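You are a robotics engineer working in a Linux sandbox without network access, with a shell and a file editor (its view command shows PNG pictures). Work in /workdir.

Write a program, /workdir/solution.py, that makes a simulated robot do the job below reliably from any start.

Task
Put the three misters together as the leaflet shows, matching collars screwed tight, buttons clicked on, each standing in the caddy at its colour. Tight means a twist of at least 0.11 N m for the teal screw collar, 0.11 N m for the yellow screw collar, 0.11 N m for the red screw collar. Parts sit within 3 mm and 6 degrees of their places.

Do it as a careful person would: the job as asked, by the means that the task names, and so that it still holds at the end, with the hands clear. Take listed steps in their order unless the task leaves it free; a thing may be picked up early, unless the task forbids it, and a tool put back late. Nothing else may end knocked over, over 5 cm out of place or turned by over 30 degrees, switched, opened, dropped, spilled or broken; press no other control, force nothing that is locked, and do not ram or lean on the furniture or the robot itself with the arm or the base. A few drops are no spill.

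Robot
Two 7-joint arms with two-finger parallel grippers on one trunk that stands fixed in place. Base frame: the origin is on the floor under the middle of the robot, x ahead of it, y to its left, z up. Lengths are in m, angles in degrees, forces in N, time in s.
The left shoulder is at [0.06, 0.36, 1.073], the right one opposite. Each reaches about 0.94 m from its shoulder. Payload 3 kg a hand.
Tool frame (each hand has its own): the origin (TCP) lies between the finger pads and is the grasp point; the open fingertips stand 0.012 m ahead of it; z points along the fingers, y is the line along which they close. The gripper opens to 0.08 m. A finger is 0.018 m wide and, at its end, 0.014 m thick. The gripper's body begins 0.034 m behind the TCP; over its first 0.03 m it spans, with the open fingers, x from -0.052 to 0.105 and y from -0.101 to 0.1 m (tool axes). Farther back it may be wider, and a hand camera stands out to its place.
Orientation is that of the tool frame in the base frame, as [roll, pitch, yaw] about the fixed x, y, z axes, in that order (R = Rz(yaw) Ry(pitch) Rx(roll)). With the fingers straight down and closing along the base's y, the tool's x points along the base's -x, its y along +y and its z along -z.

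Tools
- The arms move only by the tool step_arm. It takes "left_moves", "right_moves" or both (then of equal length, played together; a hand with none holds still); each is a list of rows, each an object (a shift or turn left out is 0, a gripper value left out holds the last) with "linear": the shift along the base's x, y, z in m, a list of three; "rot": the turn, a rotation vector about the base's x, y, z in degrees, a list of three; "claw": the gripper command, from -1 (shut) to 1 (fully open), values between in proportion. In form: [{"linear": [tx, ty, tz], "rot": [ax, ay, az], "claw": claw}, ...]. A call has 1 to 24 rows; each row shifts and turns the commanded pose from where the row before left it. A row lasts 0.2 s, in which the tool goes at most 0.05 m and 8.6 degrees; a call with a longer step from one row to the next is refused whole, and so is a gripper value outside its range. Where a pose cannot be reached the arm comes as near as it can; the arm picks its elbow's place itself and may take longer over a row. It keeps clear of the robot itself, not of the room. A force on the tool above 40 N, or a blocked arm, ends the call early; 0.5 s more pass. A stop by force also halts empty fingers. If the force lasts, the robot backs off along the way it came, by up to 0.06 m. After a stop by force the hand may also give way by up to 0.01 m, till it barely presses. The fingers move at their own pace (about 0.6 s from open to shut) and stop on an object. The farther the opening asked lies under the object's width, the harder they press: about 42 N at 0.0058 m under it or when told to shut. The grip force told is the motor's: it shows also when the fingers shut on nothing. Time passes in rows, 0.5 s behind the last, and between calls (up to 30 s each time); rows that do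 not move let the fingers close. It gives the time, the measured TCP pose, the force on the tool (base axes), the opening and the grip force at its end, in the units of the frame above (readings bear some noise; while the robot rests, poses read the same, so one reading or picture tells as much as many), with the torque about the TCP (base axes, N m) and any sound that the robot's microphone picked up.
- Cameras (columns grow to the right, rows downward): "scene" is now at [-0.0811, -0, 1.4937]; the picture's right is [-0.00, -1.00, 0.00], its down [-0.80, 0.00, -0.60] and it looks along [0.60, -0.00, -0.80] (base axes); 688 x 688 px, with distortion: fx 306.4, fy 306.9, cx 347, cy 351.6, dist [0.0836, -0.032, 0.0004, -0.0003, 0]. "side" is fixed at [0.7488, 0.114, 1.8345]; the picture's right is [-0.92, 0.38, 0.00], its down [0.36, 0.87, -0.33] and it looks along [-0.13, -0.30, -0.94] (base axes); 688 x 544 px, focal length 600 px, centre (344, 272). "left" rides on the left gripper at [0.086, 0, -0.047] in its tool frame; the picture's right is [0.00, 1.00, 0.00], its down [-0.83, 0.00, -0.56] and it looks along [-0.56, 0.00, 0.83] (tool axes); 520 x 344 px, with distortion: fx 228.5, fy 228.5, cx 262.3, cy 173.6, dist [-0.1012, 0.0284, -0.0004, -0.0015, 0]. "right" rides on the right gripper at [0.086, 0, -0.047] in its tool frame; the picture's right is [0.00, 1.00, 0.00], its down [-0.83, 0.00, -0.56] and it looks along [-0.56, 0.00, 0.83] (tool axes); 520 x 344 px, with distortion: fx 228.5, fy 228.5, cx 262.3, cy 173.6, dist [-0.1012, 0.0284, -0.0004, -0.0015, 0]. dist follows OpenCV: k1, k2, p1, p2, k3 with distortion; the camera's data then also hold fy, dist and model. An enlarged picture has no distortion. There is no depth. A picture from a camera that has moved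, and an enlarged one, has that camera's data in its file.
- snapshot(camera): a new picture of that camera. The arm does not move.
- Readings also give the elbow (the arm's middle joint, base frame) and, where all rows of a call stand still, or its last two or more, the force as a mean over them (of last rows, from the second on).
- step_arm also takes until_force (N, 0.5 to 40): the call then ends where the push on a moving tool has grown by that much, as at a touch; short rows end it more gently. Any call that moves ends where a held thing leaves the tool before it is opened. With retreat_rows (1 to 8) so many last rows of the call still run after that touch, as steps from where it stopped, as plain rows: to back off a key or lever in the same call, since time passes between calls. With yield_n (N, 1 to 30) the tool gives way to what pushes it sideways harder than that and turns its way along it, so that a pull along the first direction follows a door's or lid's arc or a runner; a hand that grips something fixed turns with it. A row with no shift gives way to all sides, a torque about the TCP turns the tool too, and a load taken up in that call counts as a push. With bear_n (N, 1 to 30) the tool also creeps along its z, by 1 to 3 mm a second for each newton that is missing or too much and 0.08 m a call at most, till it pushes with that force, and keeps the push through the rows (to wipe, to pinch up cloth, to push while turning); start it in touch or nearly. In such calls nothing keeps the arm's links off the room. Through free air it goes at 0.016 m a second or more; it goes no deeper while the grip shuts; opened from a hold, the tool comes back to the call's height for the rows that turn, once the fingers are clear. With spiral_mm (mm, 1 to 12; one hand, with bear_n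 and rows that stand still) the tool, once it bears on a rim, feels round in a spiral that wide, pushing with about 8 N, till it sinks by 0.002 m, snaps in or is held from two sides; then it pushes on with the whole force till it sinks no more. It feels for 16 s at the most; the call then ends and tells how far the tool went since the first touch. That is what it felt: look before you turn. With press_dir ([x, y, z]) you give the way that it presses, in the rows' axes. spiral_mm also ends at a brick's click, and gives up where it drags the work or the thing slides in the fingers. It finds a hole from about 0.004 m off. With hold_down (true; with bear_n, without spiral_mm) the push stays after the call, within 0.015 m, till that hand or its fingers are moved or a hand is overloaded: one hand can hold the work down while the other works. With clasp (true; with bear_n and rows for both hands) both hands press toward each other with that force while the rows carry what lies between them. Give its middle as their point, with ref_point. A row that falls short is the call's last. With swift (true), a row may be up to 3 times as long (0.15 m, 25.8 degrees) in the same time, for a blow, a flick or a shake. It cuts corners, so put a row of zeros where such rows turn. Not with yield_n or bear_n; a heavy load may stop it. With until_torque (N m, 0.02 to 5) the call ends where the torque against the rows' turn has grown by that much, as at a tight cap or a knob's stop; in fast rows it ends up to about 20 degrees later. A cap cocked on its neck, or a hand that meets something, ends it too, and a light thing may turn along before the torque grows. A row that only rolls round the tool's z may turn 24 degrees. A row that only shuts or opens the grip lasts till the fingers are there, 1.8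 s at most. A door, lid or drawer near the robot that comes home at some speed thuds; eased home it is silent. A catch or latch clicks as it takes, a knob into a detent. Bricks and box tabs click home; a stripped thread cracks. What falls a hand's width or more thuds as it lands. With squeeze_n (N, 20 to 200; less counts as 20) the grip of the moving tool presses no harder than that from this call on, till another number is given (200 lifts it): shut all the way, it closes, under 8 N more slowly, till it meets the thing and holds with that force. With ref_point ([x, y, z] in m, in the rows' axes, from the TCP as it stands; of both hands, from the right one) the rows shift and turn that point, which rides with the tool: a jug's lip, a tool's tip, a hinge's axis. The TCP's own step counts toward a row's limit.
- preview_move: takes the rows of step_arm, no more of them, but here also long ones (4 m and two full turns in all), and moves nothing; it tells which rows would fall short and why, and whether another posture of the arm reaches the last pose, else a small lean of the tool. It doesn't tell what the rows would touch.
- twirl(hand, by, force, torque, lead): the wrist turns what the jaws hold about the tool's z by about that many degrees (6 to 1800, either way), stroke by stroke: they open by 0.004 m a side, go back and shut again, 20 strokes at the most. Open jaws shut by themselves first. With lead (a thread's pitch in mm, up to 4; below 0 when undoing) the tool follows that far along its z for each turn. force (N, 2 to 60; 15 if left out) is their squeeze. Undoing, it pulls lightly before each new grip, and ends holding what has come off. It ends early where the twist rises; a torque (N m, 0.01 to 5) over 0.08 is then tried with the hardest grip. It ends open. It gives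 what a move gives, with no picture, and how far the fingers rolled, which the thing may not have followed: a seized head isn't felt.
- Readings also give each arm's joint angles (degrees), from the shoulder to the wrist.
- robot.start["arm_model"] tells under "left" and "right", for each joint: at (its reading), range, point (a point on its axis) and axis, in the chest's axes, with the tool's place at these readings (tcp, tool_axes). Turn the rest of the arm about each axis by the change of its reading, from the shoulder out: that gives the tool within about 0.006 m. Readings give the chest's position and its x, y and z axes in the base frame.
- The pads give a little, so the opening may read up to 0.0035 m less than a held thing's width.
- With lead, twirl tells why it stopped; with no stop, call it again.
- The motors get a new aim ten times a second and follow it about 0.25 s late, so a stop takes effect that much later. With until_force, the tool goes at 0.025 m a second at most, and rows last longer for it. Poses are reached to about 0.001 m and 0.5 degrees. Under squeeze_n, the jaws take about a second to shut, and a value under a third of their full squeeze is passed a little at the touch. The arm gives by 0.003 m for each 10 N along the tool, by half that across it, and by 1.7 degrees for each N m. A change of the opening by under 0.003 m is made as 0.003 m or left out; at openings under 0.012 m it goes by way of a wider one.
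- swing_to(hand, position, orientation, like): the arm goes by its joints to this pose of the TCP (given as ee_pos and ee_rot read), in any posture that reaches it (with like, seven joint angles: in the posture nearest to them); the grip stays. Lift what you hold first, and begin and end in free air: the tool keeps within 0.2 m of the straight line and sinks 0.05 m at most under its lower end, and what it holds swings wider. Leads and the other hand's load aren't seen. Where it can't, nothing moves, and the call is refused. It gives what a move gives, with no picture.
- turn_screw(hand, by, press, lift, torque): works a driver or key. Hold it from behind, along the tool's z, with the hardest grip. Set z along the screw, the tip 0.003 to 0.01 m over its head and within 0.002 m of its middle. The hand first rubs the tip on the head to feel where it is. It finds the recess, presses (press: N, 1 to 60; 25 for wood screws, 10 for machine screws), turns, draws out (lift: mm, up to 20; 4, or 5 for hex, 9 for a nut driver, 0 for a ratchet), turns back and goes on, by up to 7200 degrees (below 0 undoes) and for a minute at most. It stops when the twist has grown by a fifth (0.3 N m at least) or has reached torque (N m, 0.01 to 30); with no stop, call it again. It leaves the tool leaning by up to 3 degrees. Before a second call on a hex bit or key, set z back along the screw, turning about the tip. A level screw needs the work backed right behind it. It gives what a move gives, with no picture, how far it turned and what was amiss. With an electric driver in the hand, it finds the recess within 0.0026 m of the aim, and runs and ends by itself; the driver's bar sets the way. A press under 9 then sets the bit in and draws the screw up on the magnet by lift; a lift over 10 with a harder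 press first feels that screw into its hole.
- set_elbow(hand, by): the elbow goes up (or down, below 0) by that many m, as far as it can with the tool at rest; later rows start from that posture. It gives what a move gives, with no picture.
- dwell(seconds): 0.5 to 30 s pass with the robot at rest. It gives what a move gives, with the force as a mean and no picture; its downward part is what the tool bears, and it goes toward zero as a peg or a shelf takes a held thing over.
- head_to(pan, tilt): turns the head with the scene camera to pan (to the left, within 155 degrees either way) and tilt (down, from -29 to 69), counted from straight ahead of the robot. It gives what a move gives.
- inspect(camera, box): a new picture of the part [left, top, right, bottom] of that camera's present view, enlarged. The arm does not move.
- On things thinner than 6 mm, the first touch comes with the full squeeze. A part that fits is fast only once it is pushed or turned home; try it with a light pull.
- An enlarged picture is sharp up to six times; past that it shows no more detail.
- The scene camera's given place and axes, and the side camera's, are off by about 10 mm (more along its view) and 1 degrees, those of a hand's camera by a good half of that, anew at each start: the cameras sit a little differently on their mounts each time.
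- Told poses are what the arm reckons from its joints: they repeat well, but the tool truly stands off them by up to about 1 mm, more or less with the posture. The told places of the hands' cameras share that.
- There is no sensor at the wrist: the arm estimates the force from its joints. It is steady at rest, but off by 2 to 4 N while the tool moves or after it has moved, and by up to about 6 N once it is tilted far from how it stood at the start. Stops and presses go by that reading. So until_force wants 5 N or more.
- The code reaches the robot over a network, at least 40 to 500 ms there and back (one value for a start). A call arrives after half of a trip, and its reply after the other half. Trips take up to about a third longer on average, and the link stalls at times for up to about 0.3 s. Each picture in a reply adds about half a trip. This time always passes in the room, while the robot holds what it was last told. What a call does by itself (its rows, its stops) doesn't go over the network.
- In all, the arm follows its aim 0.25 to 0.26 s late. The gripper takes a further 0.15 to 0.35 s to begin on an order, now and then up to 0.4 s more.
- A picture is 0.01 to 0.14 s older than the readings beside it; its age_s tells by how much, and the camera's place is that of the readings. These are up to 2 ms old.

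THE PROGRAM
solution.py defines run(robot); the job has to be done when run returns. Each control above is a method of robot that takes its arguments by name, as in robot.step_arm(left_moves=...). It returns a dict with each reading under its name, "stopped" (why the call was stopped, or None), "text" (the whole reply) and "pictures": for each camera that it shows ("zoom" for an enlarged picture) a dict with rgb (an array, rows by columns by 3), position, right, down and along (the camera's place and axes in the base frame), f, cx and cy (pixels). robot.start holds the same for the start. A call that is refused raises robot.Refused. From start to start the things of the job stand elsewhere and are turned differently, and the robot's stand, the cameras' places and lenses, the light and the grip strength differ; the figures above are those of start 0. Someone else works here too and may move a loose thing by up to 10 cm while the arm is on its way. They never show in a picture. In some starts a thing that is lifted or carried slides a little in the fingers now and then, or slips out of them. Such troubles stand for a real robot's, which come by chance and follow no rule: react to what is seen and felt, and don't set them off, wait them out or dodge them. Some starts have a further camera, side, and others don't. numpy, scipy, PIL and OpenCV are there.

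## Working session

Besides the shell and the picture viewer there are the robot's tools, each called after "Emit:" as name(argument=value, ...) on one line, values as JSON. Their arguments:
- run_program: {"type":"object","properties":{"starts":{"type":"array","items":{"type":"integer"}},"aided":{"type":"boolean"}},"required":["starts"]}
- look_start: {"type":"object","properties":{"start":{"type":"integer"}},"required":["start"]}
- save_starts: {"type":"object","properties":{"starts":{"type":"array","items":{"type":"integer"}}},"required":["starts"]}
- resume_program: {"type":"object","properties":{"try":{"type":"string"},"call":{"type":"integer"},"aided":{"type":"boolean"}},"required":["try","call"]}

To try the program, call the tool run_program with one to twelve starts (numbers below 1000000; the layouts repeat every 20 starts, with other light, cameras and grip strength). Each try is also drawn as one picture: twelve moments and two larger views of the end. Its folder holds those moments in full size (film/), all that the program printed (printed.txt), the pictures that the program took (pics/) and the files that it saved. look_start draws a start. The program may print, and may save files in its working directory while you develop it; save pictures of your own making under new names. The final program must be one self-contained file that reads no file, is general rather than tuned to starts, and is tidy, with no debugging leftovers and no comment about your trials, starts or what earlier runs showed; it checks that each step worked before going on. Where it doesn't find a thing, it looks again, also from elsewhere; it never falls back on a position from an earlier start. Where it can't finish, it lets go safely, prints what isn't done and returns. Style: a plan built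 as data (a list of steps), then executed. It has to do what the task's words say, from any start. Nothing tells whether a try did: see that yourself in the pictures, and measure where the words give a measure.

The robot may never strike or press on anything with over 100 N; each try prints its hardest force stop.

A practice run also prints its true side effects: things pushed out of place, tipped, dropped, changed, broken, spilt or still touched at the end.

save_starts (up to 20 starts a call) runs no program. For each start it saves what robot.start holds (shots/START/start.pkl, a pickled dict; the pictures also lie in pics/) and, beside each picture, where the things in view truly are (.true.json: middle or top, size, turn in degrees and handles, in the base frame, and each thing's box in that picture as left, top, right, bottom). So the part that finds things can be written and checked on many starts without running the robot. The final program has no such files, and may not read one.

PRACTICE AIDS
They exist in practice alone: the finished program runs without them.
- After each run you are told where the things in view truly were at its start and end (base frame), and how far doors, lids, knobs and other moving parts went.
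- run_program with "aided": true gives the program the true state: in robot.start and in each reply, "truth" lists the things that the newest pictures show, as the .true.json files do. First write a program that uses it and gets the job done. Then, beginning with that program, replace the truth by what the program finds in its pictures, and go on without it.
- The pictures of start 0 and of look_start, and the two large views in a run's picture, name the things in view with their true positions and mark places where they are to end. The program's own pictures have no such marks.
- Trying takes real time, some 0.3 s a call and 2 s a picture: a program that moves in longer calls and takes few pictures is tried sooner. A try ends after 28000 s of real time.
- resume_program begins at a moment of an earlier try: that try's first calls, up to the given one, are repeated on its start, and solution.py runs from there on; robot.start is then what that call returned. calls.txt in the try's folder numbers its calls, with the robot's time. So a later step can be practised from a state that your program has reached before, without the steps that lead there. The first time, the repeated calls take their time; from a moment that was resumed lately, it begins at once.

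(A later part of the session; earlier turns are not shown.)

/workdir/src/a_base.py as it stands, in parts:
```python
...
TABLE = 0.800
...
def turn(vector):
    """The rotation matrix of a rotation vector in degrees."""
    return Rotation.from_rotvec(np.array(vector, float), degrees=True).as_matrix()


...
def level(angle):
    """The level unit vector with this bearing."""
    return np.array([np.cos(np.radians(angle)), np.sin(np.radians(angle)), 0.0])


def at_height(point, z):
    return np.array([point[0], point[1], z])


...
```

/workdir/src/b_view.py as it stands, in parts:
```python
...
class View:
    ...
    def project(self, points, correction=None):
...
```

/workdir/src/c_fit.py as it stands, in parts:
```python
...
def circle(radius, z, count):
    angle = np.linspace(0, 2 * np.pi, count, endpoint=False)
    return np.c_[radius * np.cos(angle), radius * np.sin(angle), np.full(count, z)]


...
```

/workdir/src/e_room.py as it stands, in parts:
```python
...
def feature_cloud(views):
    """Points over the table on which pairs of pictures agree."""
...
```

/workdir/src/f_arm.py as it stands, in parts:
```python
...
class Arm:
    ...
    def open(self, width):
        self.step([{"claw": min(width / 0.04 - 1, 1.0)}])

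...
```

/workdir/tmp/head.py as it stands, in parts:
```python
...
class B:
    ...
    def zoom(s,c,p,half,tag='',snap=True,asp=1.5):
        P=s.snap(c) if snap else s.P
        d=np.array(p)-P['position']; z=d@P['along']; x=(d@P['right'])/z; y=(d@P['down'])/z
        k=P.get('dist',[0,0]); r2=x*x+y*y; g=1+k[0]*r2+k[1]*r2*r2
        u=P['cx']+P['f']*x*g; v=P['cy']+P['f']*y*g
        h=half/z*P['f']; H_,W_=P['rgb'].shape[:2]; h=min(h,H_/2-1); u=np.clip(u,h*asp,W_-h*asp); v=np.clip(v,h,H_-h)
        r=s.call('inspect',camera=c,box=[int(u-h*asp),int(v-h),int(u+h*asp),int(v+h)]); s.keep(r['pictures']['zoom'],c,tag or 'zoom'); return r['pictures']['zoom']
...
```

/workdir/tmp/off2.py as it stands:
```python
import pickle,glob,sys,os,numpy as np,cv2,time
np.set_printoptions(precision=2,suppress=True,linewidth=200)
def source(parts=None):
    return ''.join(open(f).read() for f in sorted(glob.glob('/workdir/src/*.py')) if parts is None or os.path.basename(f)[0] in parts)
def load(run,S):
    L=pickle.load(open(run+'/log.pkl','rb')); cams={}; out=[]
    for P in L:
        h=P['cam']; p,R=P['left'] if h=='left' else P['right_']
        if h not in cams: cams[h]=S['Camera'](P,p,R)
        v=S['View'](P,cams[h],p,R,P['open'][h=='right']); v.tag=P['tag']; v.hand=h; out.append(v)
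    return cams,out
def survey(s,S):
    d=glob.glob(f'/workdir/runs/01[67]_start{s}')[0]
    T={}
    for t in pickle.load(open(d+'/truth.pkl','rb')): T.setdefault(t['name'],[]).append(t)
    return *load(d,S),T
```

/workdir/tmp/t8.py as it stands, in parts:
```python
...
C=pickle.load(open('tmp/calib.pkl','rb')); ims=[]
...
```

View /workdir/tmp/a.png

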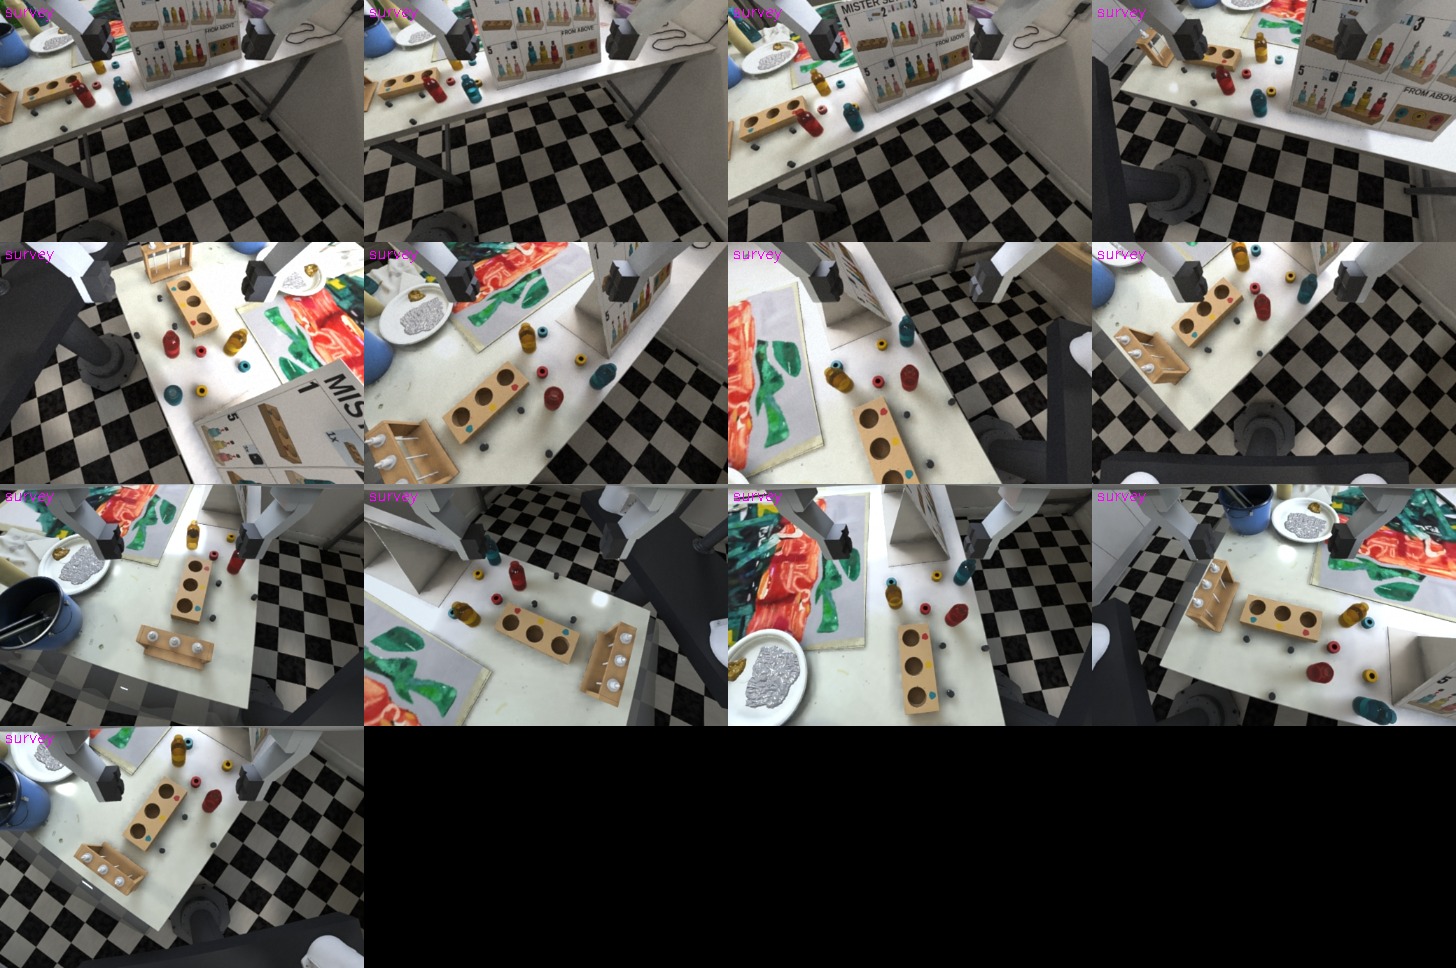

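```bash
cd /workdir && cat tmp/t8.py; cat > tmp/t9.py <<'E'
import sys; sys.path.insert(0,'tmp')
from off2 import *
exec(source('abcde'))
import matplotlib; matplotlib.use('Agg'); import matplotlib.pyplot as plt
fig,ax=plt.subplots(2,4,figsize=(18,9))
for k,s in enumerate((1,8,12,18)):
    run=f'runs/018_start{s}'; L=pickle.load(open(run+'/log.pkl','rb'))
    cams,V=load(run,globals())
    tr={}
    for P in L:
        for t in P['truth'] or []: tr[t['name']]=t
    print(s,[(n,t['centre'],t.get('yaw'),t.get('size')) for n,t in tr.items() if not any(w in n for w in ('bottle','collar','button','pump'))])
    for h in cams:
        W=[v for v in V if v.hand==h]; cams[h].correction=[P for P in L if P['cam']==h][-1]['corr']
    W=[v for v in V if v.tag=='survey' and v.hand=='right']
    t=time.time(); C=feature_cloud(W); print(len(C),time.time()-t)
    ax[0,k].scatter(C[:,1],C[:,0],c=C[:,2],s=6,vmin=.8,vmax=1.1); ax[0,k].set_xlim(.4,-.7); ax[0,k].set_ylim(.3,1.3); ax[0,k].grid()
    ax[1,k].scatter(C@level(45),C[:,2],s=6,c=C@level(-45)); ax[1,k].set_xlim(.1,.7); ax[1,k].set_ylim(.8,1.2)
plt.tight_layout(); plt.savefig('tmp/a.png',dpi=75)
E
python tmp/t9.py
```

```text
import sys; sys.path.insert(0,'tmp')
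from off2 import *
exec(source('abcde'))
C=pickle.load(open('tmp/calib.pkl','rb')); ims=[]
for s in range(20):
    cams,V,T=survey(s,globals())
    for h,cm in cams.items(): cm.correction,cm.white=C[s][0][h]
    t0=time.time(); cl=feature_cloud(V); r=find_leaflet(cl); o=''
    if r:
        hd,off,u,pts=r; o=f'hd {hd} off {off:.3f} n {len(u)} u {u[:3]*1e3} {u[-3:]*1e3}'
        if 'mister leaflet' in T: t=T['mister leaflet'][0]; o+=f" TRUE {t['yaw']} {np.array(t['centre'])@level(hd+90):.3f} {(np.array(t['centre'])@level(hd)+np.array([-.21,.21]))*1e3}"
    print(s,len(cl),o,'%.1fs'%(time.time()-t0))
    im=np.full((330,390,3),255,np.uint8); f=lambda p:(int(195-p[1]*300),int(400-p[0]*300))
    for p in cl: cv2.circle(im,f(p),1,tuple(int(a) for a in cv2.applyColorMap(np.uint8([[np.clip((p[2]-.8)/.3*255,0,255)]]),cv2.COLORMAP_JET)[0,0]),-1)
    for k,ts in T.items():
        if 'collar' in k or 'button' in k or 'mister b' in k:
            for t in ts: cv2.circle(im,f(t['centre']),4,(0,0,0),1)
    cv2.putText(im,str(s),(4,16),0,.6,(255,0,255)); ims.append(im)
cv2.imwrite('tmp/a.png',np.vstack([np.hstack(ims[i:i+4]) for i in range(0,20,4)]))Traceback (most recent call last):
  File "/workdir/tmp/t9.py", line 4, in <module>
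    import matplotlib; matplotlib.use('Agg'); import matplotlib.pyplot as plt
    ^^^^^^^^^^^^^^^^^
ModuleNotFoundError: No module named 'matplotlib'
```

View /workdir/tmp/a.png

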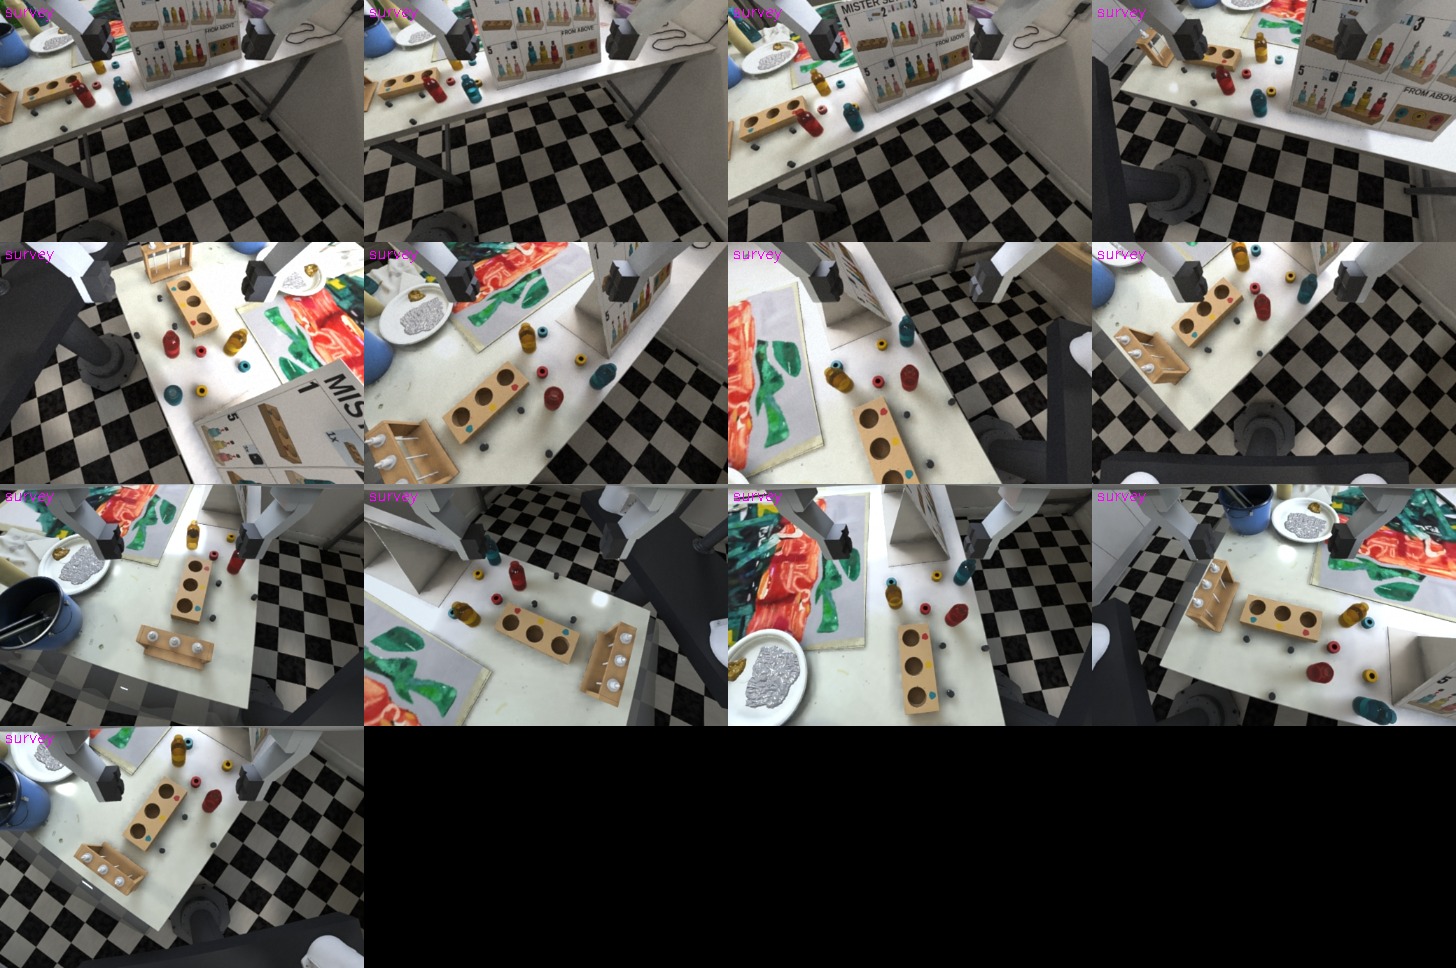

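```bash
cd /workdir && cat > tmp/t9.py <<'E'
import sys; sys.path.insert(0,'tmp')
from off2 import *
exec(source('abcde'))
ims=[]
for k,s in enumerate((1,8,12,18)):
    run=f'runs/018_start{s}'; L=pickle.load(open(run+'/log.pkl','rb'))
    cams,V=load(run,globals())
    tr={}
    for P in L:
        for t in P['truth'] or []: tr[t['name']]=t
    print(s,[(n,t['centre'],t.get('yaw'),t.get('size')) for n,t in tr.items() if 'leaf' in n])
    for h in cams: cams[h].correction=[P for P in L if P['cam']==h][-1]['corr']
    W=[v for v in V if v.tag=='survey' and v.hand=='right']
    t=time.time(); C=feature_cloud(W); print(len(C),time.time()-t)
    im=np.full((330,390,3),255,np.uint8); f=lambda p:(int(135-p[1]*300),int(400-p[0]*300))
    im2=im.copy()
    for p in C:
        c=tuple(int(a) for a in cv2.applyColorMap(np.uint8([[np.clip((p[2]-.8)/.3*255,0,255)]]),cv2.COLORMAP_JET)[0,0])
        cv2.circle(im,f(p),1,c,-1); cv2.circle(im2,(int((p@level(45)-.1)*600),int(320-(p[2]-.8)*600)),1,c,-1)
    ims.append(np.vstack([im,im2]))
cv2.imwrite('tmp/a.png',np.hstack(ims))
E
python tmp/t9.py
```

```text
1 [('mister leaflet', [0.939, -0.263, 0.933], -43.0, [0.42, 0.193, 0.265])]
451 1.2605845928192139
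8 []
249 1.2406651973724365
12 [('mister leaflet', [0.866, -0.485, 0.933], -45.0, [0.42, 0.193, 0.265])]
555 1.043489694595337
18 [('mister leaflet', [0.909, -0.358, 0.933], -44.0, [0.42, 0.193, 0.265])]
496 0.8475096225738525
```

View /workdir/tmp/a.png

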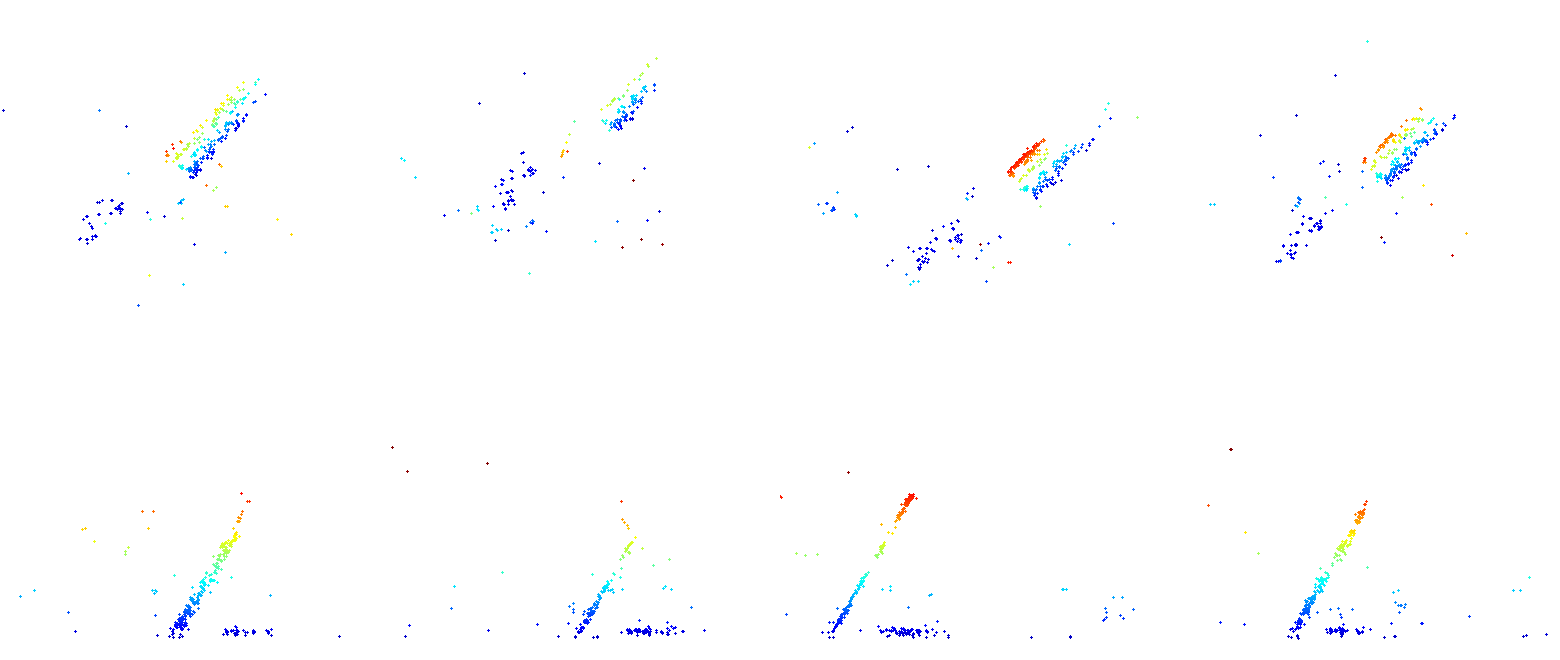

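```bash
cd /workdir && cat > tmp/t10.py <<'E'
import sys; sys.path.insert(0,'tmp')
from off2 import *
exec(source('abcde'))
ims=[]
for k,s in enumerate((1,12,18)):
    run=f'runs/018_start{s}'; L=pickle.load(open(run+'/log.pkl','rb'))
    cams,V=load(run,globals())
    tr={}
    for P in L:
        for t in P['truth'] or []: tr[t['name']]=t
    T=tr['mister leaflet']; c=np.array(T['centre']); R=turn([0,0,T['yaw']])
    for h in cams: cams[h].correction=[P for P in L if P['cam']==h][-1]['corr']
    W=[v for v in V if v.tag=='survey' and v.hand=='right']
    C=feature_cloud(W); Q=(C-at_height(c,TABLE))@R
    m=(abs(Q[:,0])<.25)&(abs(Q[:,1]+.096-Q[:,2]*.57)<.012)
    for _ in range(3):
        A=np.c_[np.ones(len(Q)),Q[:,2],Q[:,0]]; x=np.linalg.lstsq(A[m],Q[m,1],rcond=None)[0]; m&=abs(A@x-Q[:,1])<.005
    print(s,x*1e3,m.sum(),np.sort(Q[m,0])[[0,1,2,3,5,10,-3,-2,-1]]*1e3)
    P=np.array([(u,v,z) for u in(-.21,.21) for v,z in((-.0965,0),(.0565,.265),(.0965,0))])@R.T+at_height(c,TABLE)
    for v in [W[2],W[5],W[6],[v for v in V if v.hand=='left'][2]]:
        im=cv2.resize(v.rgb[...,::-1],None,fx=.75,fy=.75)
        for i,j in((0,1),(1,2),(0,2),(3,4),(4,5),(0,3),(1,4),(2,5)):
            for p in v.project(np.linspace(P[i],P[j],14)): cv2.circle(im,(int(p[0]*.75),int(p[1]*.75)),1,(255,0,255),-1)
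        ims.append(im[::-1,::-1])
cv2.imwrite('tmp/a.png',np.vstack([np.hstack(ims[i:i+4]) for i in range(0,12,4)]))
E
python tmp/t10.py
```

```text
1 [-97.65 579.68  14.83] 334 [-212.26 -198.33 -197.07 -196.47 -196.13 -194.72  153.66  174.01  176.97]
12 [-98.64 575.75  -0.74] 390 [-208.83 -204.05 -203.72 -203.26 -199.71 -197.02  124.72  179.85  199.67]
18 [-98.9  574.37   0.54] 280 [-201.22 -197.12 -195.72 -194.61 -193.93 -193.31   71.49   81.12  125.36]
```

View /workdir/tmp/a.png

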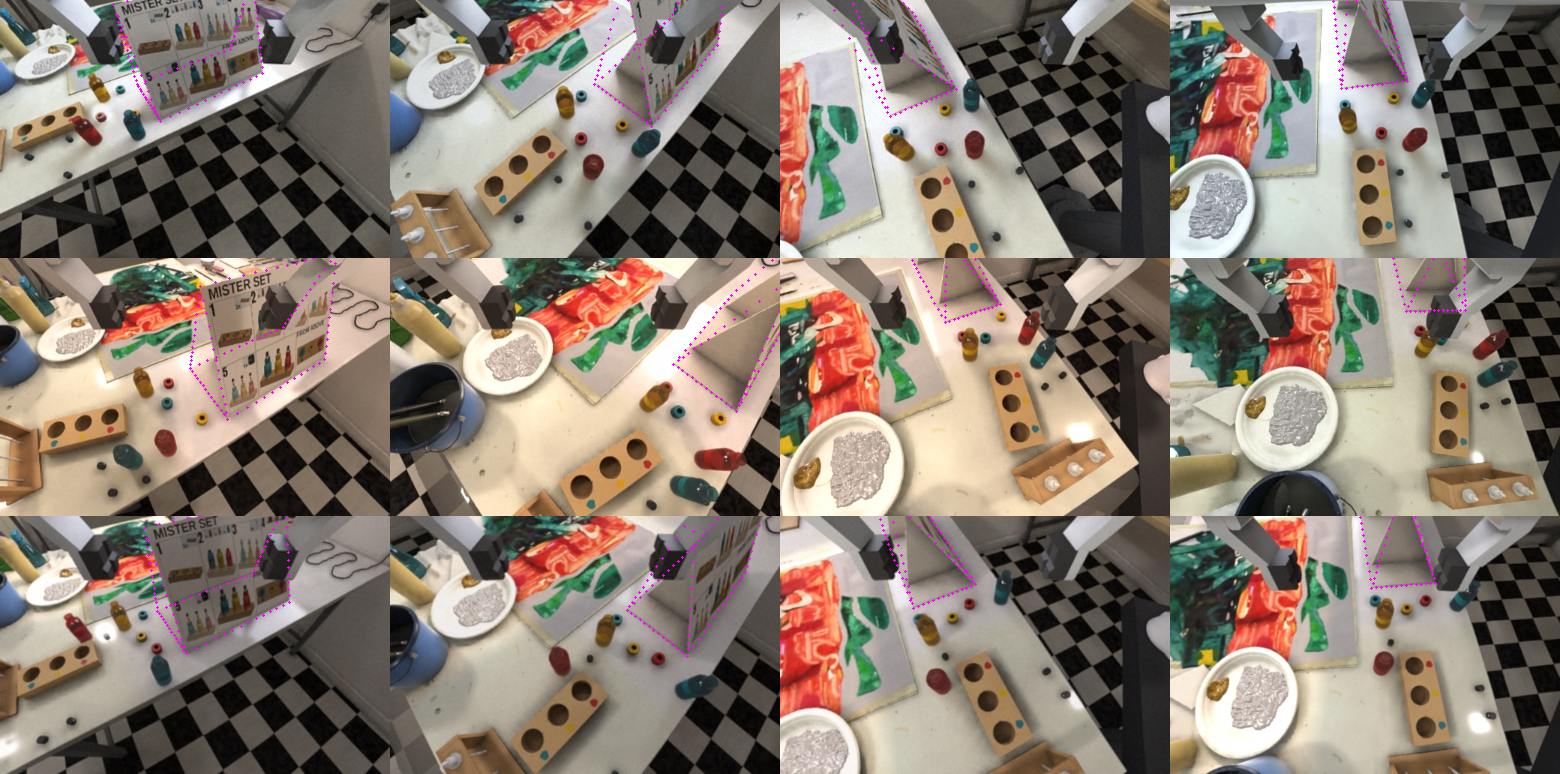

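```bash
cd /workdir && for r in 013 014 015; do echo == $r; awk '/^def run/,0' runs/${r}_start0/solution.py | cut -c1-220; head -c 2600 runs/${r}_start0/printed.txt; done; ls runs/002_start0/pics runs/003_start0/pics | head -40
```

```text
== 013
def run(robot):
    b=B(robot); h='right'; H=np.array([.568,.117])
    def rel():
        T={t['name']:t for t in b.r.get('truth') or []}
        c,o=T.get('teal screw collar',{}),T.get('teal mister bottle',{})
        return (c.get('yaw',0)-o.get('yaw',0))%360
    b.snap('left')
    def back(y):
        b.call('step_arm',right_moves=[{}]*3,bear_n=1); b.claw(h,.04)
        b.move(h,[*H,.912],down(20)); b.move(h,[*H,.912],down(y)); fine(b,h,np.r_[H,.912],down(y),n=2)
    def sweep(tag,sg,**k):
        T=[];A=[];F=[];S=[]
        for i in range(16):
            r=b.call('step_arm',right_moves=[dict(rot=[0,0,sg*4.3])]*2,**k); T.append(r[h+'_ft_torque'][2]); A.append(rel()); F.append(r[h+'_wrist_force'][2]); S+=[l for l in r['text'].split('\n') if 'sound' in l]
        print(tag,'Tz %.3f sd %.3f'%(np.mean(T[2:]),np.std(T[2:])),'Fz %.1f'%np.mean(F),'rel %.2f'%np.mean(A[3:]),A[:3],A[-1],S)
        D=[]
        for i in range(4):
            r=b.call('dwell',seconds=2); D.append(r[h+'_ft_torque'][2])
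        print('   dwell',D,r[h+'_wrist_force'])
    b.move(h,[*H,.912],down(100)); sweep('air cw',-1); sweep('air ccw',1)
    for N in (10,20,30):
        fine(b,h,np.r_[H,.912],down(100),n=2)
        b.claw(h,0,squeeze_n=200); b.call('step_arm',right_moves=[{}]*6,bear_n=N); sweep('cw %d'%N,-1,bear_n=N); back(100); print('released rel',rel())
    print(b.call('dwell',seconds=1)['text'])
    for N in (8,14,20,26):
        back(-40)
        b.claw(h,0,squeeze_n=200); b.call('step_arm',right_moves=[{}]*6,bear_n=N); sweep('ccw %d'%N,1,bear_n=N)
        if rel()>290: break
    b.save()
air cw Tz -0.194 sd 0.098 Fz 0.6 rel 271.00 [271.0, 271.0, 271.0] 271.0 []
   dwell [-0.08, -0.08, -0.08, -0.07] [-1.6, 0.0, 1.3]
air ccw Tz -0.200 sd 0.082 Fz 0.4 rel 271.00 [271.0, 271.0, 271.0] 271.0 []
   dwell [-0.2, -0.21, -0.21, -0.2] [0.7, -1.6, -0.6]
  fine 1 [-0.5  0.1  0. ]
cw 10 Tz -0.195 sd 0.060 Fz 9.9 rel 271.00 [271.0, 271.0, 271.0] 271.0 []
   dwell [-0.29, -0.28, -0.28, -0.28] [-0.3, -1.4, 10.5]
  fine 1 [0.1 0.5 1.1]
released rel 272.0
  fine 1 [-0.1 -0.3 -0.4]
cw 20 Tz -0.113 sd 0.079 Fz 20.0 rel 269.85 [271.0, 271.0, 270.0] 270.0 []
   dwell [-0.1, -0.1, -0.1, -0.1] [-2.9, -2.1, 21.9]
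  fine 0 [0.  0.2 0.4]
released rel 269.0
  fine 0 [-0.1  0.1  0.2]
cw 30 Tz -0.101 sd 0.064 Fz 29.4 rel 268.00 [270.0, 270.0, 269.0] 267.0 []
   dwell [-0.29, -0.29, -0.3, -0.31] [-2.0, 1.3, 28.7]
  fine 1 [ 0.1  0.  -0.3]
released rel 267.0
time_s: 522.6
left_ee_pos: [0.6199, 0.3603, 1.0602]
left_ee_rot: [179.8, 20.2, 80.2]
left_wrist_force: [0.8, 1.1, -0.2]
left_mean force: [0.76, 1.07, -0.2]
left_ft_torque: [-0.11, 0.22, -0.06]
left_opening: 0.0801
left_grip_force: 0.1
left_joint angles: [5.3, 5.7, -11.5, 113.1, 22.2, 68.5, -115.6]
left_elbow: [0.1732, 0.366, 1.3791]
right_ee_pos: [0.5681, 0.117, 0.9117]
right_ee_rot: [179.8, 0.1, -80.1]
right_wrist_force: [0.9, -0.3, -0.2]
right_mean force: [0.88, -0.63, -0.26]
right_ft_torque: [0.11, -0.01, -0.26]
right_opening: 0.0396
right_grip_force: 0.1
right_joint angles: [25.5, 37.9, 21.6, 90.4, -15.8, 54.8, -47.8]
right_elbow: [0.277, -0.223, 1.2749]
chest position: [-0.0001, -0.0001, 1.073]
chest axes: [[1.0, 0.0, 0.0], [0.0, 1.0, 0.0], [0.0, 0.0, 1.0]]
head pan, tilt: [0.0, 53.3]
  fine 1 [0.  0.3 0.4]
ccw 8 Tz -0.233 sd 0.070 Fz 8.4 rel 267.23 [267.0, 267.0, 268.0] 268.0 []
   dwell [-0.23, -0.22, -0.22, -0.22] [-1.7, -1.3, 8.9]
  fine 1 [ 0.  -0.3  0. ]
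ccw 14 Tz -0.272 sd 0.083 Fz 14.3 rel 268.38 [268.0, 267.0, 268.0] 269.0 []
   dwell [-0.17, -0.16, -0.17, -0.15] [0.8, 1.2, 16.0]
  fine 1 [-0.9 -0.1  0.2]
ccw 20 Tz -0.285 sd 0.076 Fz 19.9 rel 270.54 [269.0, 269.0, 269.0] 272.0 []
   dwell [-0.14, -0.14, -0.15, -0.14] [-1.0, -0.8, 18.0]
  fine 0 [ 0.1 -0.1 -0.4]
ccw 26 Tz -0.249 sd 0.068 Fz 25.9 rel 185.46 [276.0, 285.0, 293.0] 42.0 []
   dwell [-0.25, -0.24, -0.25, -0.25] [-2.3, -0.7, 25.4]
== 014
def run(robot):
    b=B(robot); h='right'; H=np.array([.568,.117])
    def rel():
        T={t['name']:t for t in b.r.get('truth') or []}
        c,o=T.get('teal screw collar',{}),T.get('teal mister bottle',{})
        return (c.get('yaw',0)-o.get('yaw',0))%360
    b.snap('left')
    def back(y):
        b.call('step_arm',right_moves=[{}]*3,bear_n=1); b.claw(h,.04)
        b.move(h,[*H,.912],down(20)); b.move(h,[*H,.912],down(y)); fine(b,h,np.r_[H,.912],down(y),n=2)
    def sweep(tag,sg,n=70,**k):
        T=[];A=[];F=[];S=[]
        for i in range(n):
            r=b.call('step_arm',right_moves=[dict(rot=[0,0,sg*2])],**k); T.append(r[h+'_ft_torque'][2]); A.append(rel()); F.append(r[h+'_wrist_force'][2]); S+=[l for l in r['text'].split('\n') if 'sound' in l]
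        print(tag,'Tz %.3f sd %.3f'%(np.mean(T[3:]),np.std(T[3:])),'Fz %.1f'%np.mean(F),'rel',np.round(np.array(A).reshape(-1,10).mean(1),1),S)
    b.move(h,[*H,.912],down(100)); sweep('air cw',-1); sweep('air ccw',1)
    for N in (30,30):
        fine(b,h,np.r_[H,.912],down(100),n=2)
        b.claw(h,0,squeeze_n=200); b.call('step_arm',right_moves=[{}]*6,bear_n=N); sweep('cw %d'%N,-1,bear_n=N); back(100); print('released rel',rel())
    b.move(h,[*H,.912],down(30)); fine(b,h,np.r_[H,.912],down(30),n=2)
    b.claw(h,0,squeeze_n=200); b.move(h,[*H,1.05],step=.02)
    b.move('left',[.55,.35,1.15],down(-70,30))
    Q=np.array([.55,-.05,1.15]); b.move(h,Q,down(30)); fine(b,h,Q,down(30))
    R=down(-70,90); G=Q-[0,0,.075]
    b.move('left',G-R[:,2]*.15,R); b.show('left'); print(b.r['left_joint angles'],b.r['left_elbow'])
    b.move('left',G-R[:,2]*.03,R); fine(b,'left',G-R[:,2]*.003,R); b.snap('left','watch'); b.snap('scene')
    b.claw('left',0); b.show('left'); b.show(h)
    for k in range(40):
        T=[];U=[];A=[];S=[]
        for i in range(12):
            r=b.call('step_arm',right_moves=[dict(rot=[0,0,-.25])],left_moves=[dict(linear=[0,0,.0002*(-1)**i])]); T.append(r[h+'_ft_torque'][2]); U.append(r['left_ft_torque'][2]); A.append(rel()); S+=[l for l in r['text
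        print(k,r[h+'_ee_rot'][2],'Tz %.3f  left %.3f rel %.1f'%(np.mean(T),np.mean(U),np.mean(A)),r[h+'_wrist_force'],S)
        if S: break
    b.save()
air cw Tz -0.189 sd 0.074 Fz 0.6 rel [271. 271. 271. 271. 271. 271. 271.] []
air ccw Tz -0.231 sd 0.109 Fz 0.7 rel [271. 271. 271. 271. 271. 271. 271.] []
  fine 1 [ 0.3 -0.7 -0.1]
cw 30 Tz -0.081 sd 0.080 Fz 29.9 rel [270.5 268.7 267.5 266.9 266.1 265.5 265.1] []
  fine 1 [ 0.6 -0.5  0.8]
released rel 265.0
  fine 1 [ 0.  -0.5  0. ]
cw 30 Tz -0.117 sd 0.081 Fz 29.9 rel [265.3 265.  264.4 264.1 264.2 264.2 264.2] []
  fine 0 [ 0.  -0.1 -0.3]
released rel 264.0
  fine 1 [0.5 0.  0. ]
  fine 2 [ 0.1 -0.1  0.3]
 t 632.0 [0.4989, 0.0902, 1.0743] [-10.8, 89.8, -80.8] F [-5.1, 0.4, 0.2] T [0.1, 0.05, 0.5] o 0.0801 0.0 None
[27.4, -9.0, -11.5, 150.4, 119.1, 67.5, -148.1] [0.0949, 0.3598, 1.398]
  fine 4 [-0.6  0.3  0.2]
 t 640.4 [0.549, -0.0473, 1.0751] [-135.0, 89.9, 155.4] F [-2.7, 0.0, -0.2] T [-0.03, -0.04, 0.43] o 0.0392 41.7 None
 t 640.4 [0.5497, -0.0497, 1.1495] [179.7, 0.1, -150.1] F [-3.0, -1.1, -1.6] T [0.33, 0.07, -0.26] o 0.0275 41.9 None
0 -152.2 Tz 0.008  left 0.053 rel 263.8 [-2.8, -2.3, -0.3] []
1 -155.0 Tz 0.104  left -0.133 rel 261.8 [-3.1, -1.3, 0.0] []
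2 -157.8 Tz 0.259  left -0.146 rel 259.6 [-4.2, -0.3, 0.5] []
3 -160.8 Tz 0.173  left -0.162 rel 257.7 [-3.3, 0.0, 1.2] []
4 -163.8 Tz 0.162  left -0.137 rel 256.4 [-4.4, -0.5, 0.5] []
5 -167.2 Tz 0.236  left 0.015 rel 255.3 [-3.9, -0.4, 0.6] []
6 -170.0 Tz 0.182  left 0.059 rel 254.8 [-4.2, -0.6, 0.7] []
7 -173.0 Tz 0.322  left 0.003 rel 254.6 [-3.0, -1.2, 0.6] []
8 -175.9 Tz 0.376  left -0.092 rel 253.3 [-3.6, -1.5, 0.4] []
9 -178.9 Tz 0.305  left -0.111 rel 252.6 [-3.1, -2.0, 0.8] []
10 177.9 Tz 0.158  left -0.114 rel 252.1 [-2.6, -2.1, 0.5] []
11 175.3 Tz 0.102  left -0.073 rel 252.0 [-4.8, -1.2, 1.3] []
12 172.0 Tz 0.247  left -0.173 rel 252.0 [-3.2, -1.3, 0.6] []
13 168.7 Tz 0.107  left -0.135 rel 252.0 [-1.2, -0.8, -0.6] []
14 165.3 Tz 0.053  left -0.001 rel 252.0 [0.8, -0.5, 1.0] []
15 162.4 Tz 0.014  left 0.096 rel 252.0 [-0.4, -1.3, 0.6] []
16 159.4 Tz -0.061  left -0.033 rel 252.0 [-0.1, 0.3, -0.2] []
17 156.3 Tz -0.152  left 0.206 rel 252.0 [-0.3, 0.6, 0.2] []
18 153.2 Tz 0.061  left 0.032 rel 251.9 [-0.4, 1.3, 0.1] []
19 150.2 Tz 0.163  left -0.137 rel 251.9 [-0.2, 0.8, 0.4] []
20 147.1 Tz 0.262  left -0.298 rel 250.9 [0.6, -0.1, -0.4] []
21 144.0 Tz 0.422  left -0.173 rel 249.7 [1.5, -0.5, -0.1] []
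22 141.2 Tz 0.274  left -0.196 rel 249.0 [0.8, -0.7, 0.0] []
23 138.2 Tz 0.298  left -0.180 rel 248.0 [-0.8, -1.4, 0.1] []
24 135.3 Tz 0.151  left -0.157 rel 248.0 [-0.4, -2.2, 0.4] []
25 132.4 Tz 0.049  left -0.024 rel 248.5 [1.1, -1.1, 2.4] []
26 129.1 Tz 0.070  left 0.011 rel 249.0== 015
def run(robot):
    b=B(robot); h='right'; H=np.array([.568,.117]); R=down(36)
    b.move(h,[*H,.97],down(70)); b.move(h,[*H,.96],R); b.call('dwell',seconds=.5); b.zoom(h,[*H,.915],.025,'stem')
    b.snap('left'); print([t for t in b.r['truth'] if 'leaflet' in t['name']])
    for w in (0,.08):
        b.claw(h,w); b.call('dwell',seconds=.5); r=b.call('inspect',camera=h,box=[210,250,314,320] if w==0 else [120,170,404,344]); b.keep(r['pictures']['zoom'],h,'fingers')
    c=[.52014,-.07199]
    b.move(h,[*c,1.0],R,claw=-.2); b.move(h,[*c,.85],R); b.zoom(h,[*c,.808],.02,'button'); truth(b.r,['button']); fine(b,h,np.r_[c,.814],R,n=3)
    b.claw(h,0,squeeze_n=200); b.show(h,'grip'); b.move(h,[*c,1.0],R,step=.02); b.move(h,[*H,1.0],R); b.move(h,[*H,.965],R); b.call('dwell',seconds=.5)
    b.zoom(h,[*H,.94],.035,'own')
    for d in [(2.2,0),(-2.2,0),(0,2.2),(0,-2.2),(1.3,0),(-1.3,0),(0,1.3),(0,-1.3),(0,0)]:
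        fine(b,h,np.r_[H+np.array(d)/1e3,.947],R,n=2); p=b.pose(h)[0]
        r=b.call('step_arm',right_moves=[dict(linear=[0,0,-.001])]*14,until_force=5); print(d,np.round((p[:2]-H)*1e3,1),r[h+'_ee_pos'],r[h+'_wrist_force'],[l for l in r['text'].split('\n') if 'sound' in l.lower() or 'cli
        if d!=(0,0): b.move(h,[*b.pose(h)[0][:2],.948],R)
    b.zoom('left',[*H,.925],.025,'watch'); truth(b.r,['button'])
    for N in (6,10,14,18,24):
        r=b.call('step_arm',right_moves=[{}]*5,bear_n=N); b.show(h,N); print({k:v for k,v in r.items() if not k.startswith(('left','right','text','pict','truth','chest','head'))})
    b.call('step_arm',right_moves=[{}]*4,bear_n=1); b.show(h); b.claw(h,.035); b.move(h,[*H,.975],R); b.zoom('left',[*H,.925],.025,'watch'); truth(b.r,['button','pump']);b.zoom(h,[*H,.925],.025,'done')
    b.save()
[]
    T spray button [0.521, -0.072, 0.807] -177.0 0 [0.8, 0.815] {}
    T spray button [0.444, 0.037, 0.807] 100.0 0 [0.8, 0.815] {}
    T spray button [0.582, -0.047, 0.807] -78.0 0 [0.8, 0.815] {}
  fine 0 [-0.   0.2  0.5]
grip t 353.9 [0.5199, -0.072, 0.8143] [-180.0, -0.4, -144.4] F [1.3, -1.6, 0.5] T [0.16, 0.09, -0.33] o 0.0147 42.2 None
  fine 1 [ 0.4  0.2 -0.3]
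(2.2, 0) [2.6 0.2] [0.5712, 0.1177, 0.9451] [1.2, -1.3, 0.9] []
  fine 1 [0.8 0.8 0.2]
(-2.2, 0) [-1.4  0.8] [0.5668, 0.1174, 0.9382] [1.2, -1.6, 0.1] []
  fine 0 [ 0.2 -0.1 -1. ]
(0, 2.2) [0.2 2.1] [0.5686, 0.1194, 0.945] [0.6, -2.6, -0.2] []
  fine 1 [ 0.3 -0.4 -0.6]
(0, -2.2) [ 0.3 -2.6] [0.569, 0.1145, 0.945] [0.8, -1.3, 0.6] []
  fine 1 [ 0.6 -0.4  0. ]
(1.3, 0) [ 1.9 -0.4] [0.5703, 0.1171, 0.9449] [1.4, -0.8, 0.8] []
  fine 0 [0.  0.1 0. ]
(-1.3, 0) [-1.3  0.1] [0.567, 0.1174, 0.9381] [-0.3, -0.9, 1.4] []
  fine 1 [0.4 0.2 0.1]
(0, 1.3) [0.4 1.5] [0.5682, 0.1185, 0.9382] [-0.2, -1.5, 2.1] []
  fine 1 [-0.1 -0.4 -0.3]
(0, -1.3) [-0.1 -1.7] [0.5684, 0.1157, 0.9449] [1.6, -1.0, 1.2] []
  fine 1 [ 0.1 -0.1  0.7]
(0, 0) [ 0.1 -0.1] [0.5682, 0.1172, 0.938] [0.8, -1.1, 1.8] []
    T spray button [0.569, 0.117, 0.932] -176.0 0 [0.924, 0.939] {}
    T spray button [0.444, 0.037, 0.807] 100.0 0 [0.8, 0.815] {}
    T spray button [0.582, -0.047, 0.807] -78.0 0 [0.8, 0.815] {}
6 t 407.6 [0.5685, 0.1173, 0.9378] [179.6, 0.0, -144.0] F [1.2, -0.2, 6.5] T [0.21, 0.05, -0.28] o 0.0147 41.5 None
{'stopped': None, 'time_s': 407.6}
10 t 409.3 [0.5686, 0.1177, 0.9371] [179.6, 0.0, -144.0] F [0.0, -0.1, 9.4] T [0.15, -0.03, -0.27] o 0.0147 42.2 None
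    ['heard: snap']
{'stopped': None, 'time_s': 409.3, 'heard': 'snap'}
14 t 411.0 [0.5685, 0.1178, 0.937] [179.6, 0.2, -144.0] F [-0.9, -0.4, 14.2] T [0.11, -0.03, -0.25] o 0.0147 41.9 None
{'stopped': None, 'time_s': 411.0}
18 t 412.7 [0.5684, 0.118, 0.937] [179.6, 0.4, -144.0] F [-0.5, -0.3, 17.0] T [0.09, 0.0, -0.22] o 0.0147 41.8 None
{'stopped': None, 'time_s': 412.7}
24 t 414.4 [0.5687, 0.1185, 0.9368] [179.6, 0.6, -144.0] F [-2.1, -1.3, 23.9] T [0.07, -0.08, -0.23] o 0.0147 42.2 None
{'stopped': None, 'time_s': 414.4}
 t 415.9 [0.5683, 0.1169, 0.9373] [179.6, 0.0, -144.0] F [2.0, 1.1, 1.2] T [0.09, -0.01, -0.05] o 0.0147 42.1 None
    T spray pump [0.568, 0.117, 0.874] -1.0 0 [0.817, 0.931] {}
    T spray pump [0.488, 0.17, 0.867] -45.0 0 [0.81, 0.924] {}
    T spray pump [0.52, 0.202, 0.867] -45.0 0 [0.81, 0.924] {}
    T spray button [0.568, 0.117, 0.931] -176.0 0 [0.923, 0.938] {}
    T spray button [0.444, 0.037, 0.807] 100.0 0 [0.8, 0.815] {}
 runs/002_start0/pics:
000_left.json
000_left.png
000_right.json
000_right.png
000_scene.json
000_scene.png
000_side.json
000_side.png
005_left.json
005_left.png
006_right.json
006_right.png
007_scene.json
007_scene.png
008_zoom.json
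008_zoom.png
009_zoom.json
009_zoom.png
010_zoom.json
010_zoom.png
011_zoom.json
011_zoom.png

runs/003_start0/pics:
000_left.json
000_left.png
000_right.json
000_right.png
000_scene.json
000_scene.png
000_side.json
000_side.png
002_right.json
002_right.png
003_zoom.json
003_zoom.png
004_zoom.json
004_zoom.png
005_zoom.json
```

```bash
cd /workdir && python - <<'E'
import cv2,glob,numpy as np
F=sorted(glob.glob('runs/002_start0/pics/*zoom.png'))+sorted(glob.glob('runs/003_start0/pics/*zoom.png'))
print(len(F),[ (f[5:8],f[-12:-9]) for f in F])
ims=[cv2.resize(cv2.imread(f),(260,200)) for f in F[:24]]
while len(ims)%6: ims.append(ims[0]*0)
cv2.imwrite('tmp/a.png',np.vstack([np.hstack(ims[i:i+6]) for i in range(0,len(ims),6)]))
E
```

```text
14 [('002', '008'), ('002', '009'), ('002', '010'), ('002', '011'), ('003', '003'), ('003', '004'), ('003', '005'), ('003', '006'), ('003', '011'), ('003', '013'), ('003', '015'), ('003', '019'), ('003', '024'), ('003', '027')]
```

View /workdir/tmp/a.png

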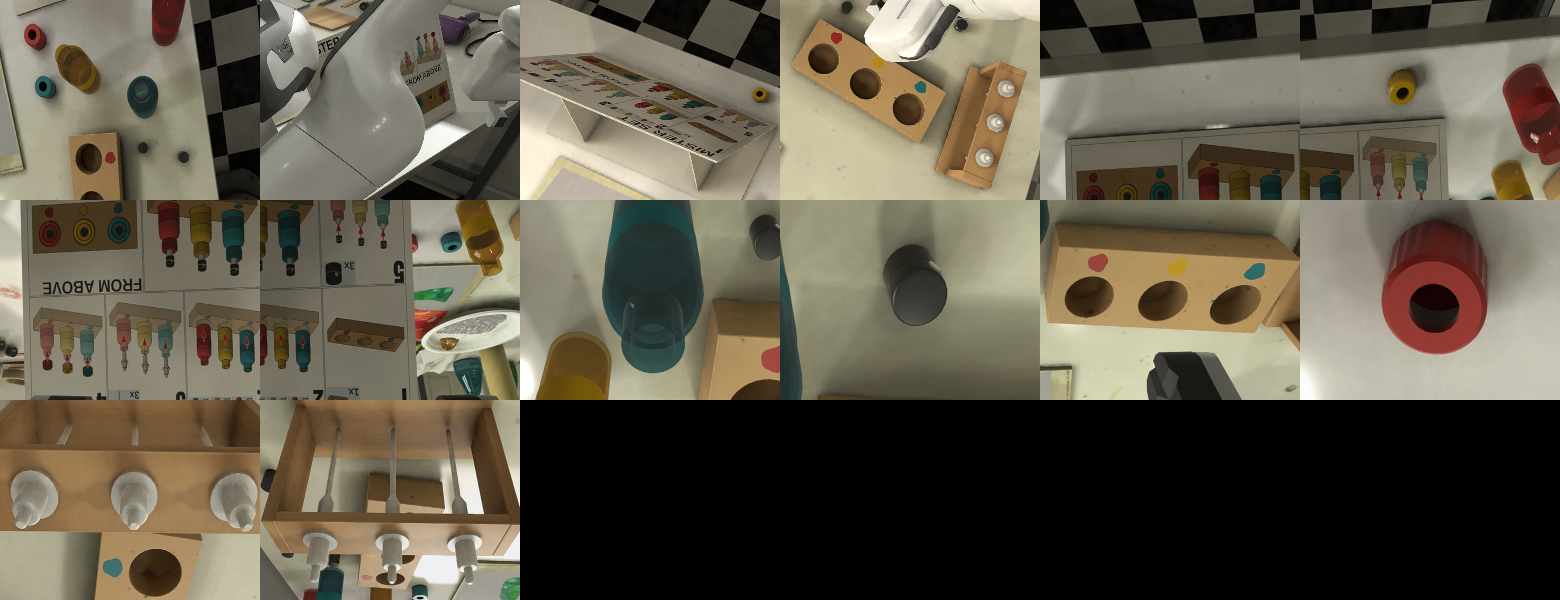

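```bash
cd /workdir && python - <<'E'
import cv2,glob,numpy as np
F=['runs/003_start0/pics/005_zoom.png','runs/003_start0/pics/006_zoom.png']
ims=[cv2.imread(f)[::-1,::-1] for f in F]; print(ims[0].shape)
ims=[np.clip(cv2.resize(i,(780,516),interpolation=cv2.INTER_CUBIC)*1.8,0,255).astype(np.uint8) for i in ims]
cv2.imwrite('tmp/a.png',np.hstack(ims[::-1]))
E
cat shots/0/pics/000_scene.true.json | head -c 1500; ls runs/015_start0; tail -20 runs/018_start1/printed.txt
```

```text
(347, 520, 3)
{"time_s": 0.0, "things": [{"name": "wooden caddy", "centre": [0.599, 0.058, 0.816], "size": [0.196, 0.076, 0.032], "yaw": -54.0, "tilt": 0, "foot_top_z": [0.8, 0.832], "box": [295, 285, 362, 333]}, {"name": "teal mister bottle", "centre": [0.613, -0.099, 0.849], "size": [0.04, 0.04, 0.099], "yaw": 159.0, "tilt": 0, "foot_top_z": [0.8, 0.899], "box": [373, 282, 388, 313]}, {"name": "spray pump", "centre": [0.456, 0.138, 0.867], "size": [0.021, 0.021, 0.114], "yaw": -45.0, "tilt": 0, "foot_top_z": [0.81, 0.924], "box": [291, 319, 299, 328]}, {"name": "yellow mister bottle", "centre": [0.708, -0.079, 0.849], "size": [0.04, 0.04, 0.099], "yaw": 116.0, "tilt": 0, "foot_top_z": [0.8, 0.899], "box": [365, 264, 379, 292]}, {"name": "spray pump", "centre": [0.488, 0.17, 0.867], "size": [0.021, 0.021, 0.114], "yaw": -45.0, "tilt": 0, "foot_top_z": [0.81, 0.924], "box": [280, 309, 290, 338]}, {"name": "red mister bottle", "centre": [0.639, -0.196, 0.849], "size": [0.04, 0.04, 0.099], "yaw": 98.0, "tilt": 0, "foot_top_z": [0.8, 0.899], "box": [402, 276, 419, 307]}, {"name": "spray pump", "centre": [0.52, 0.202, 0.867], "size": [0.021, 0.021, 0.114], "yaw": -45.0, "tilt": 0, "foot_top_z": [0.81, 0.924], "box": [270, 301, 281, 329]}, {"name": "teal screw collar", "centre": [0.762, -0.031, 0.808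], "size": [0.029, 0.029, 0.017], "yaw": -20.0, "tilt": 0, "foot_top_z": [0.8, 0.817], "box": [353, 271, 361, 281]}, {"name": "spray button", "centre": [0.521, -0.072, 0.807], "size": [0.016, 0.016,calls.txt
film
film.png
log.pkl
pics
printed.txt
solution.py
right 0.9807655215263367 [6.15807144e-01 1.19504063e-01 3.15001161e+02] [ 0.0019291  -0.00077262  0.00256851  0.09475912  0.08229987  0.0329876 ] [  24.1   41.8   23.5   76.8  -17.4   64.8 -130.9]
left 0.9962144494056702 [6.15089834e-01 1.20041411e-01 3.15027540e+02] [ 4.62599823e-03  1.75970325e-04 -1.20936493e-02  8.70697053e-02
 -6.54611670e-03  4.82559884e-01] [   5.    17.7   19.4  113.4   -7.7   50.2 -135.2]
```

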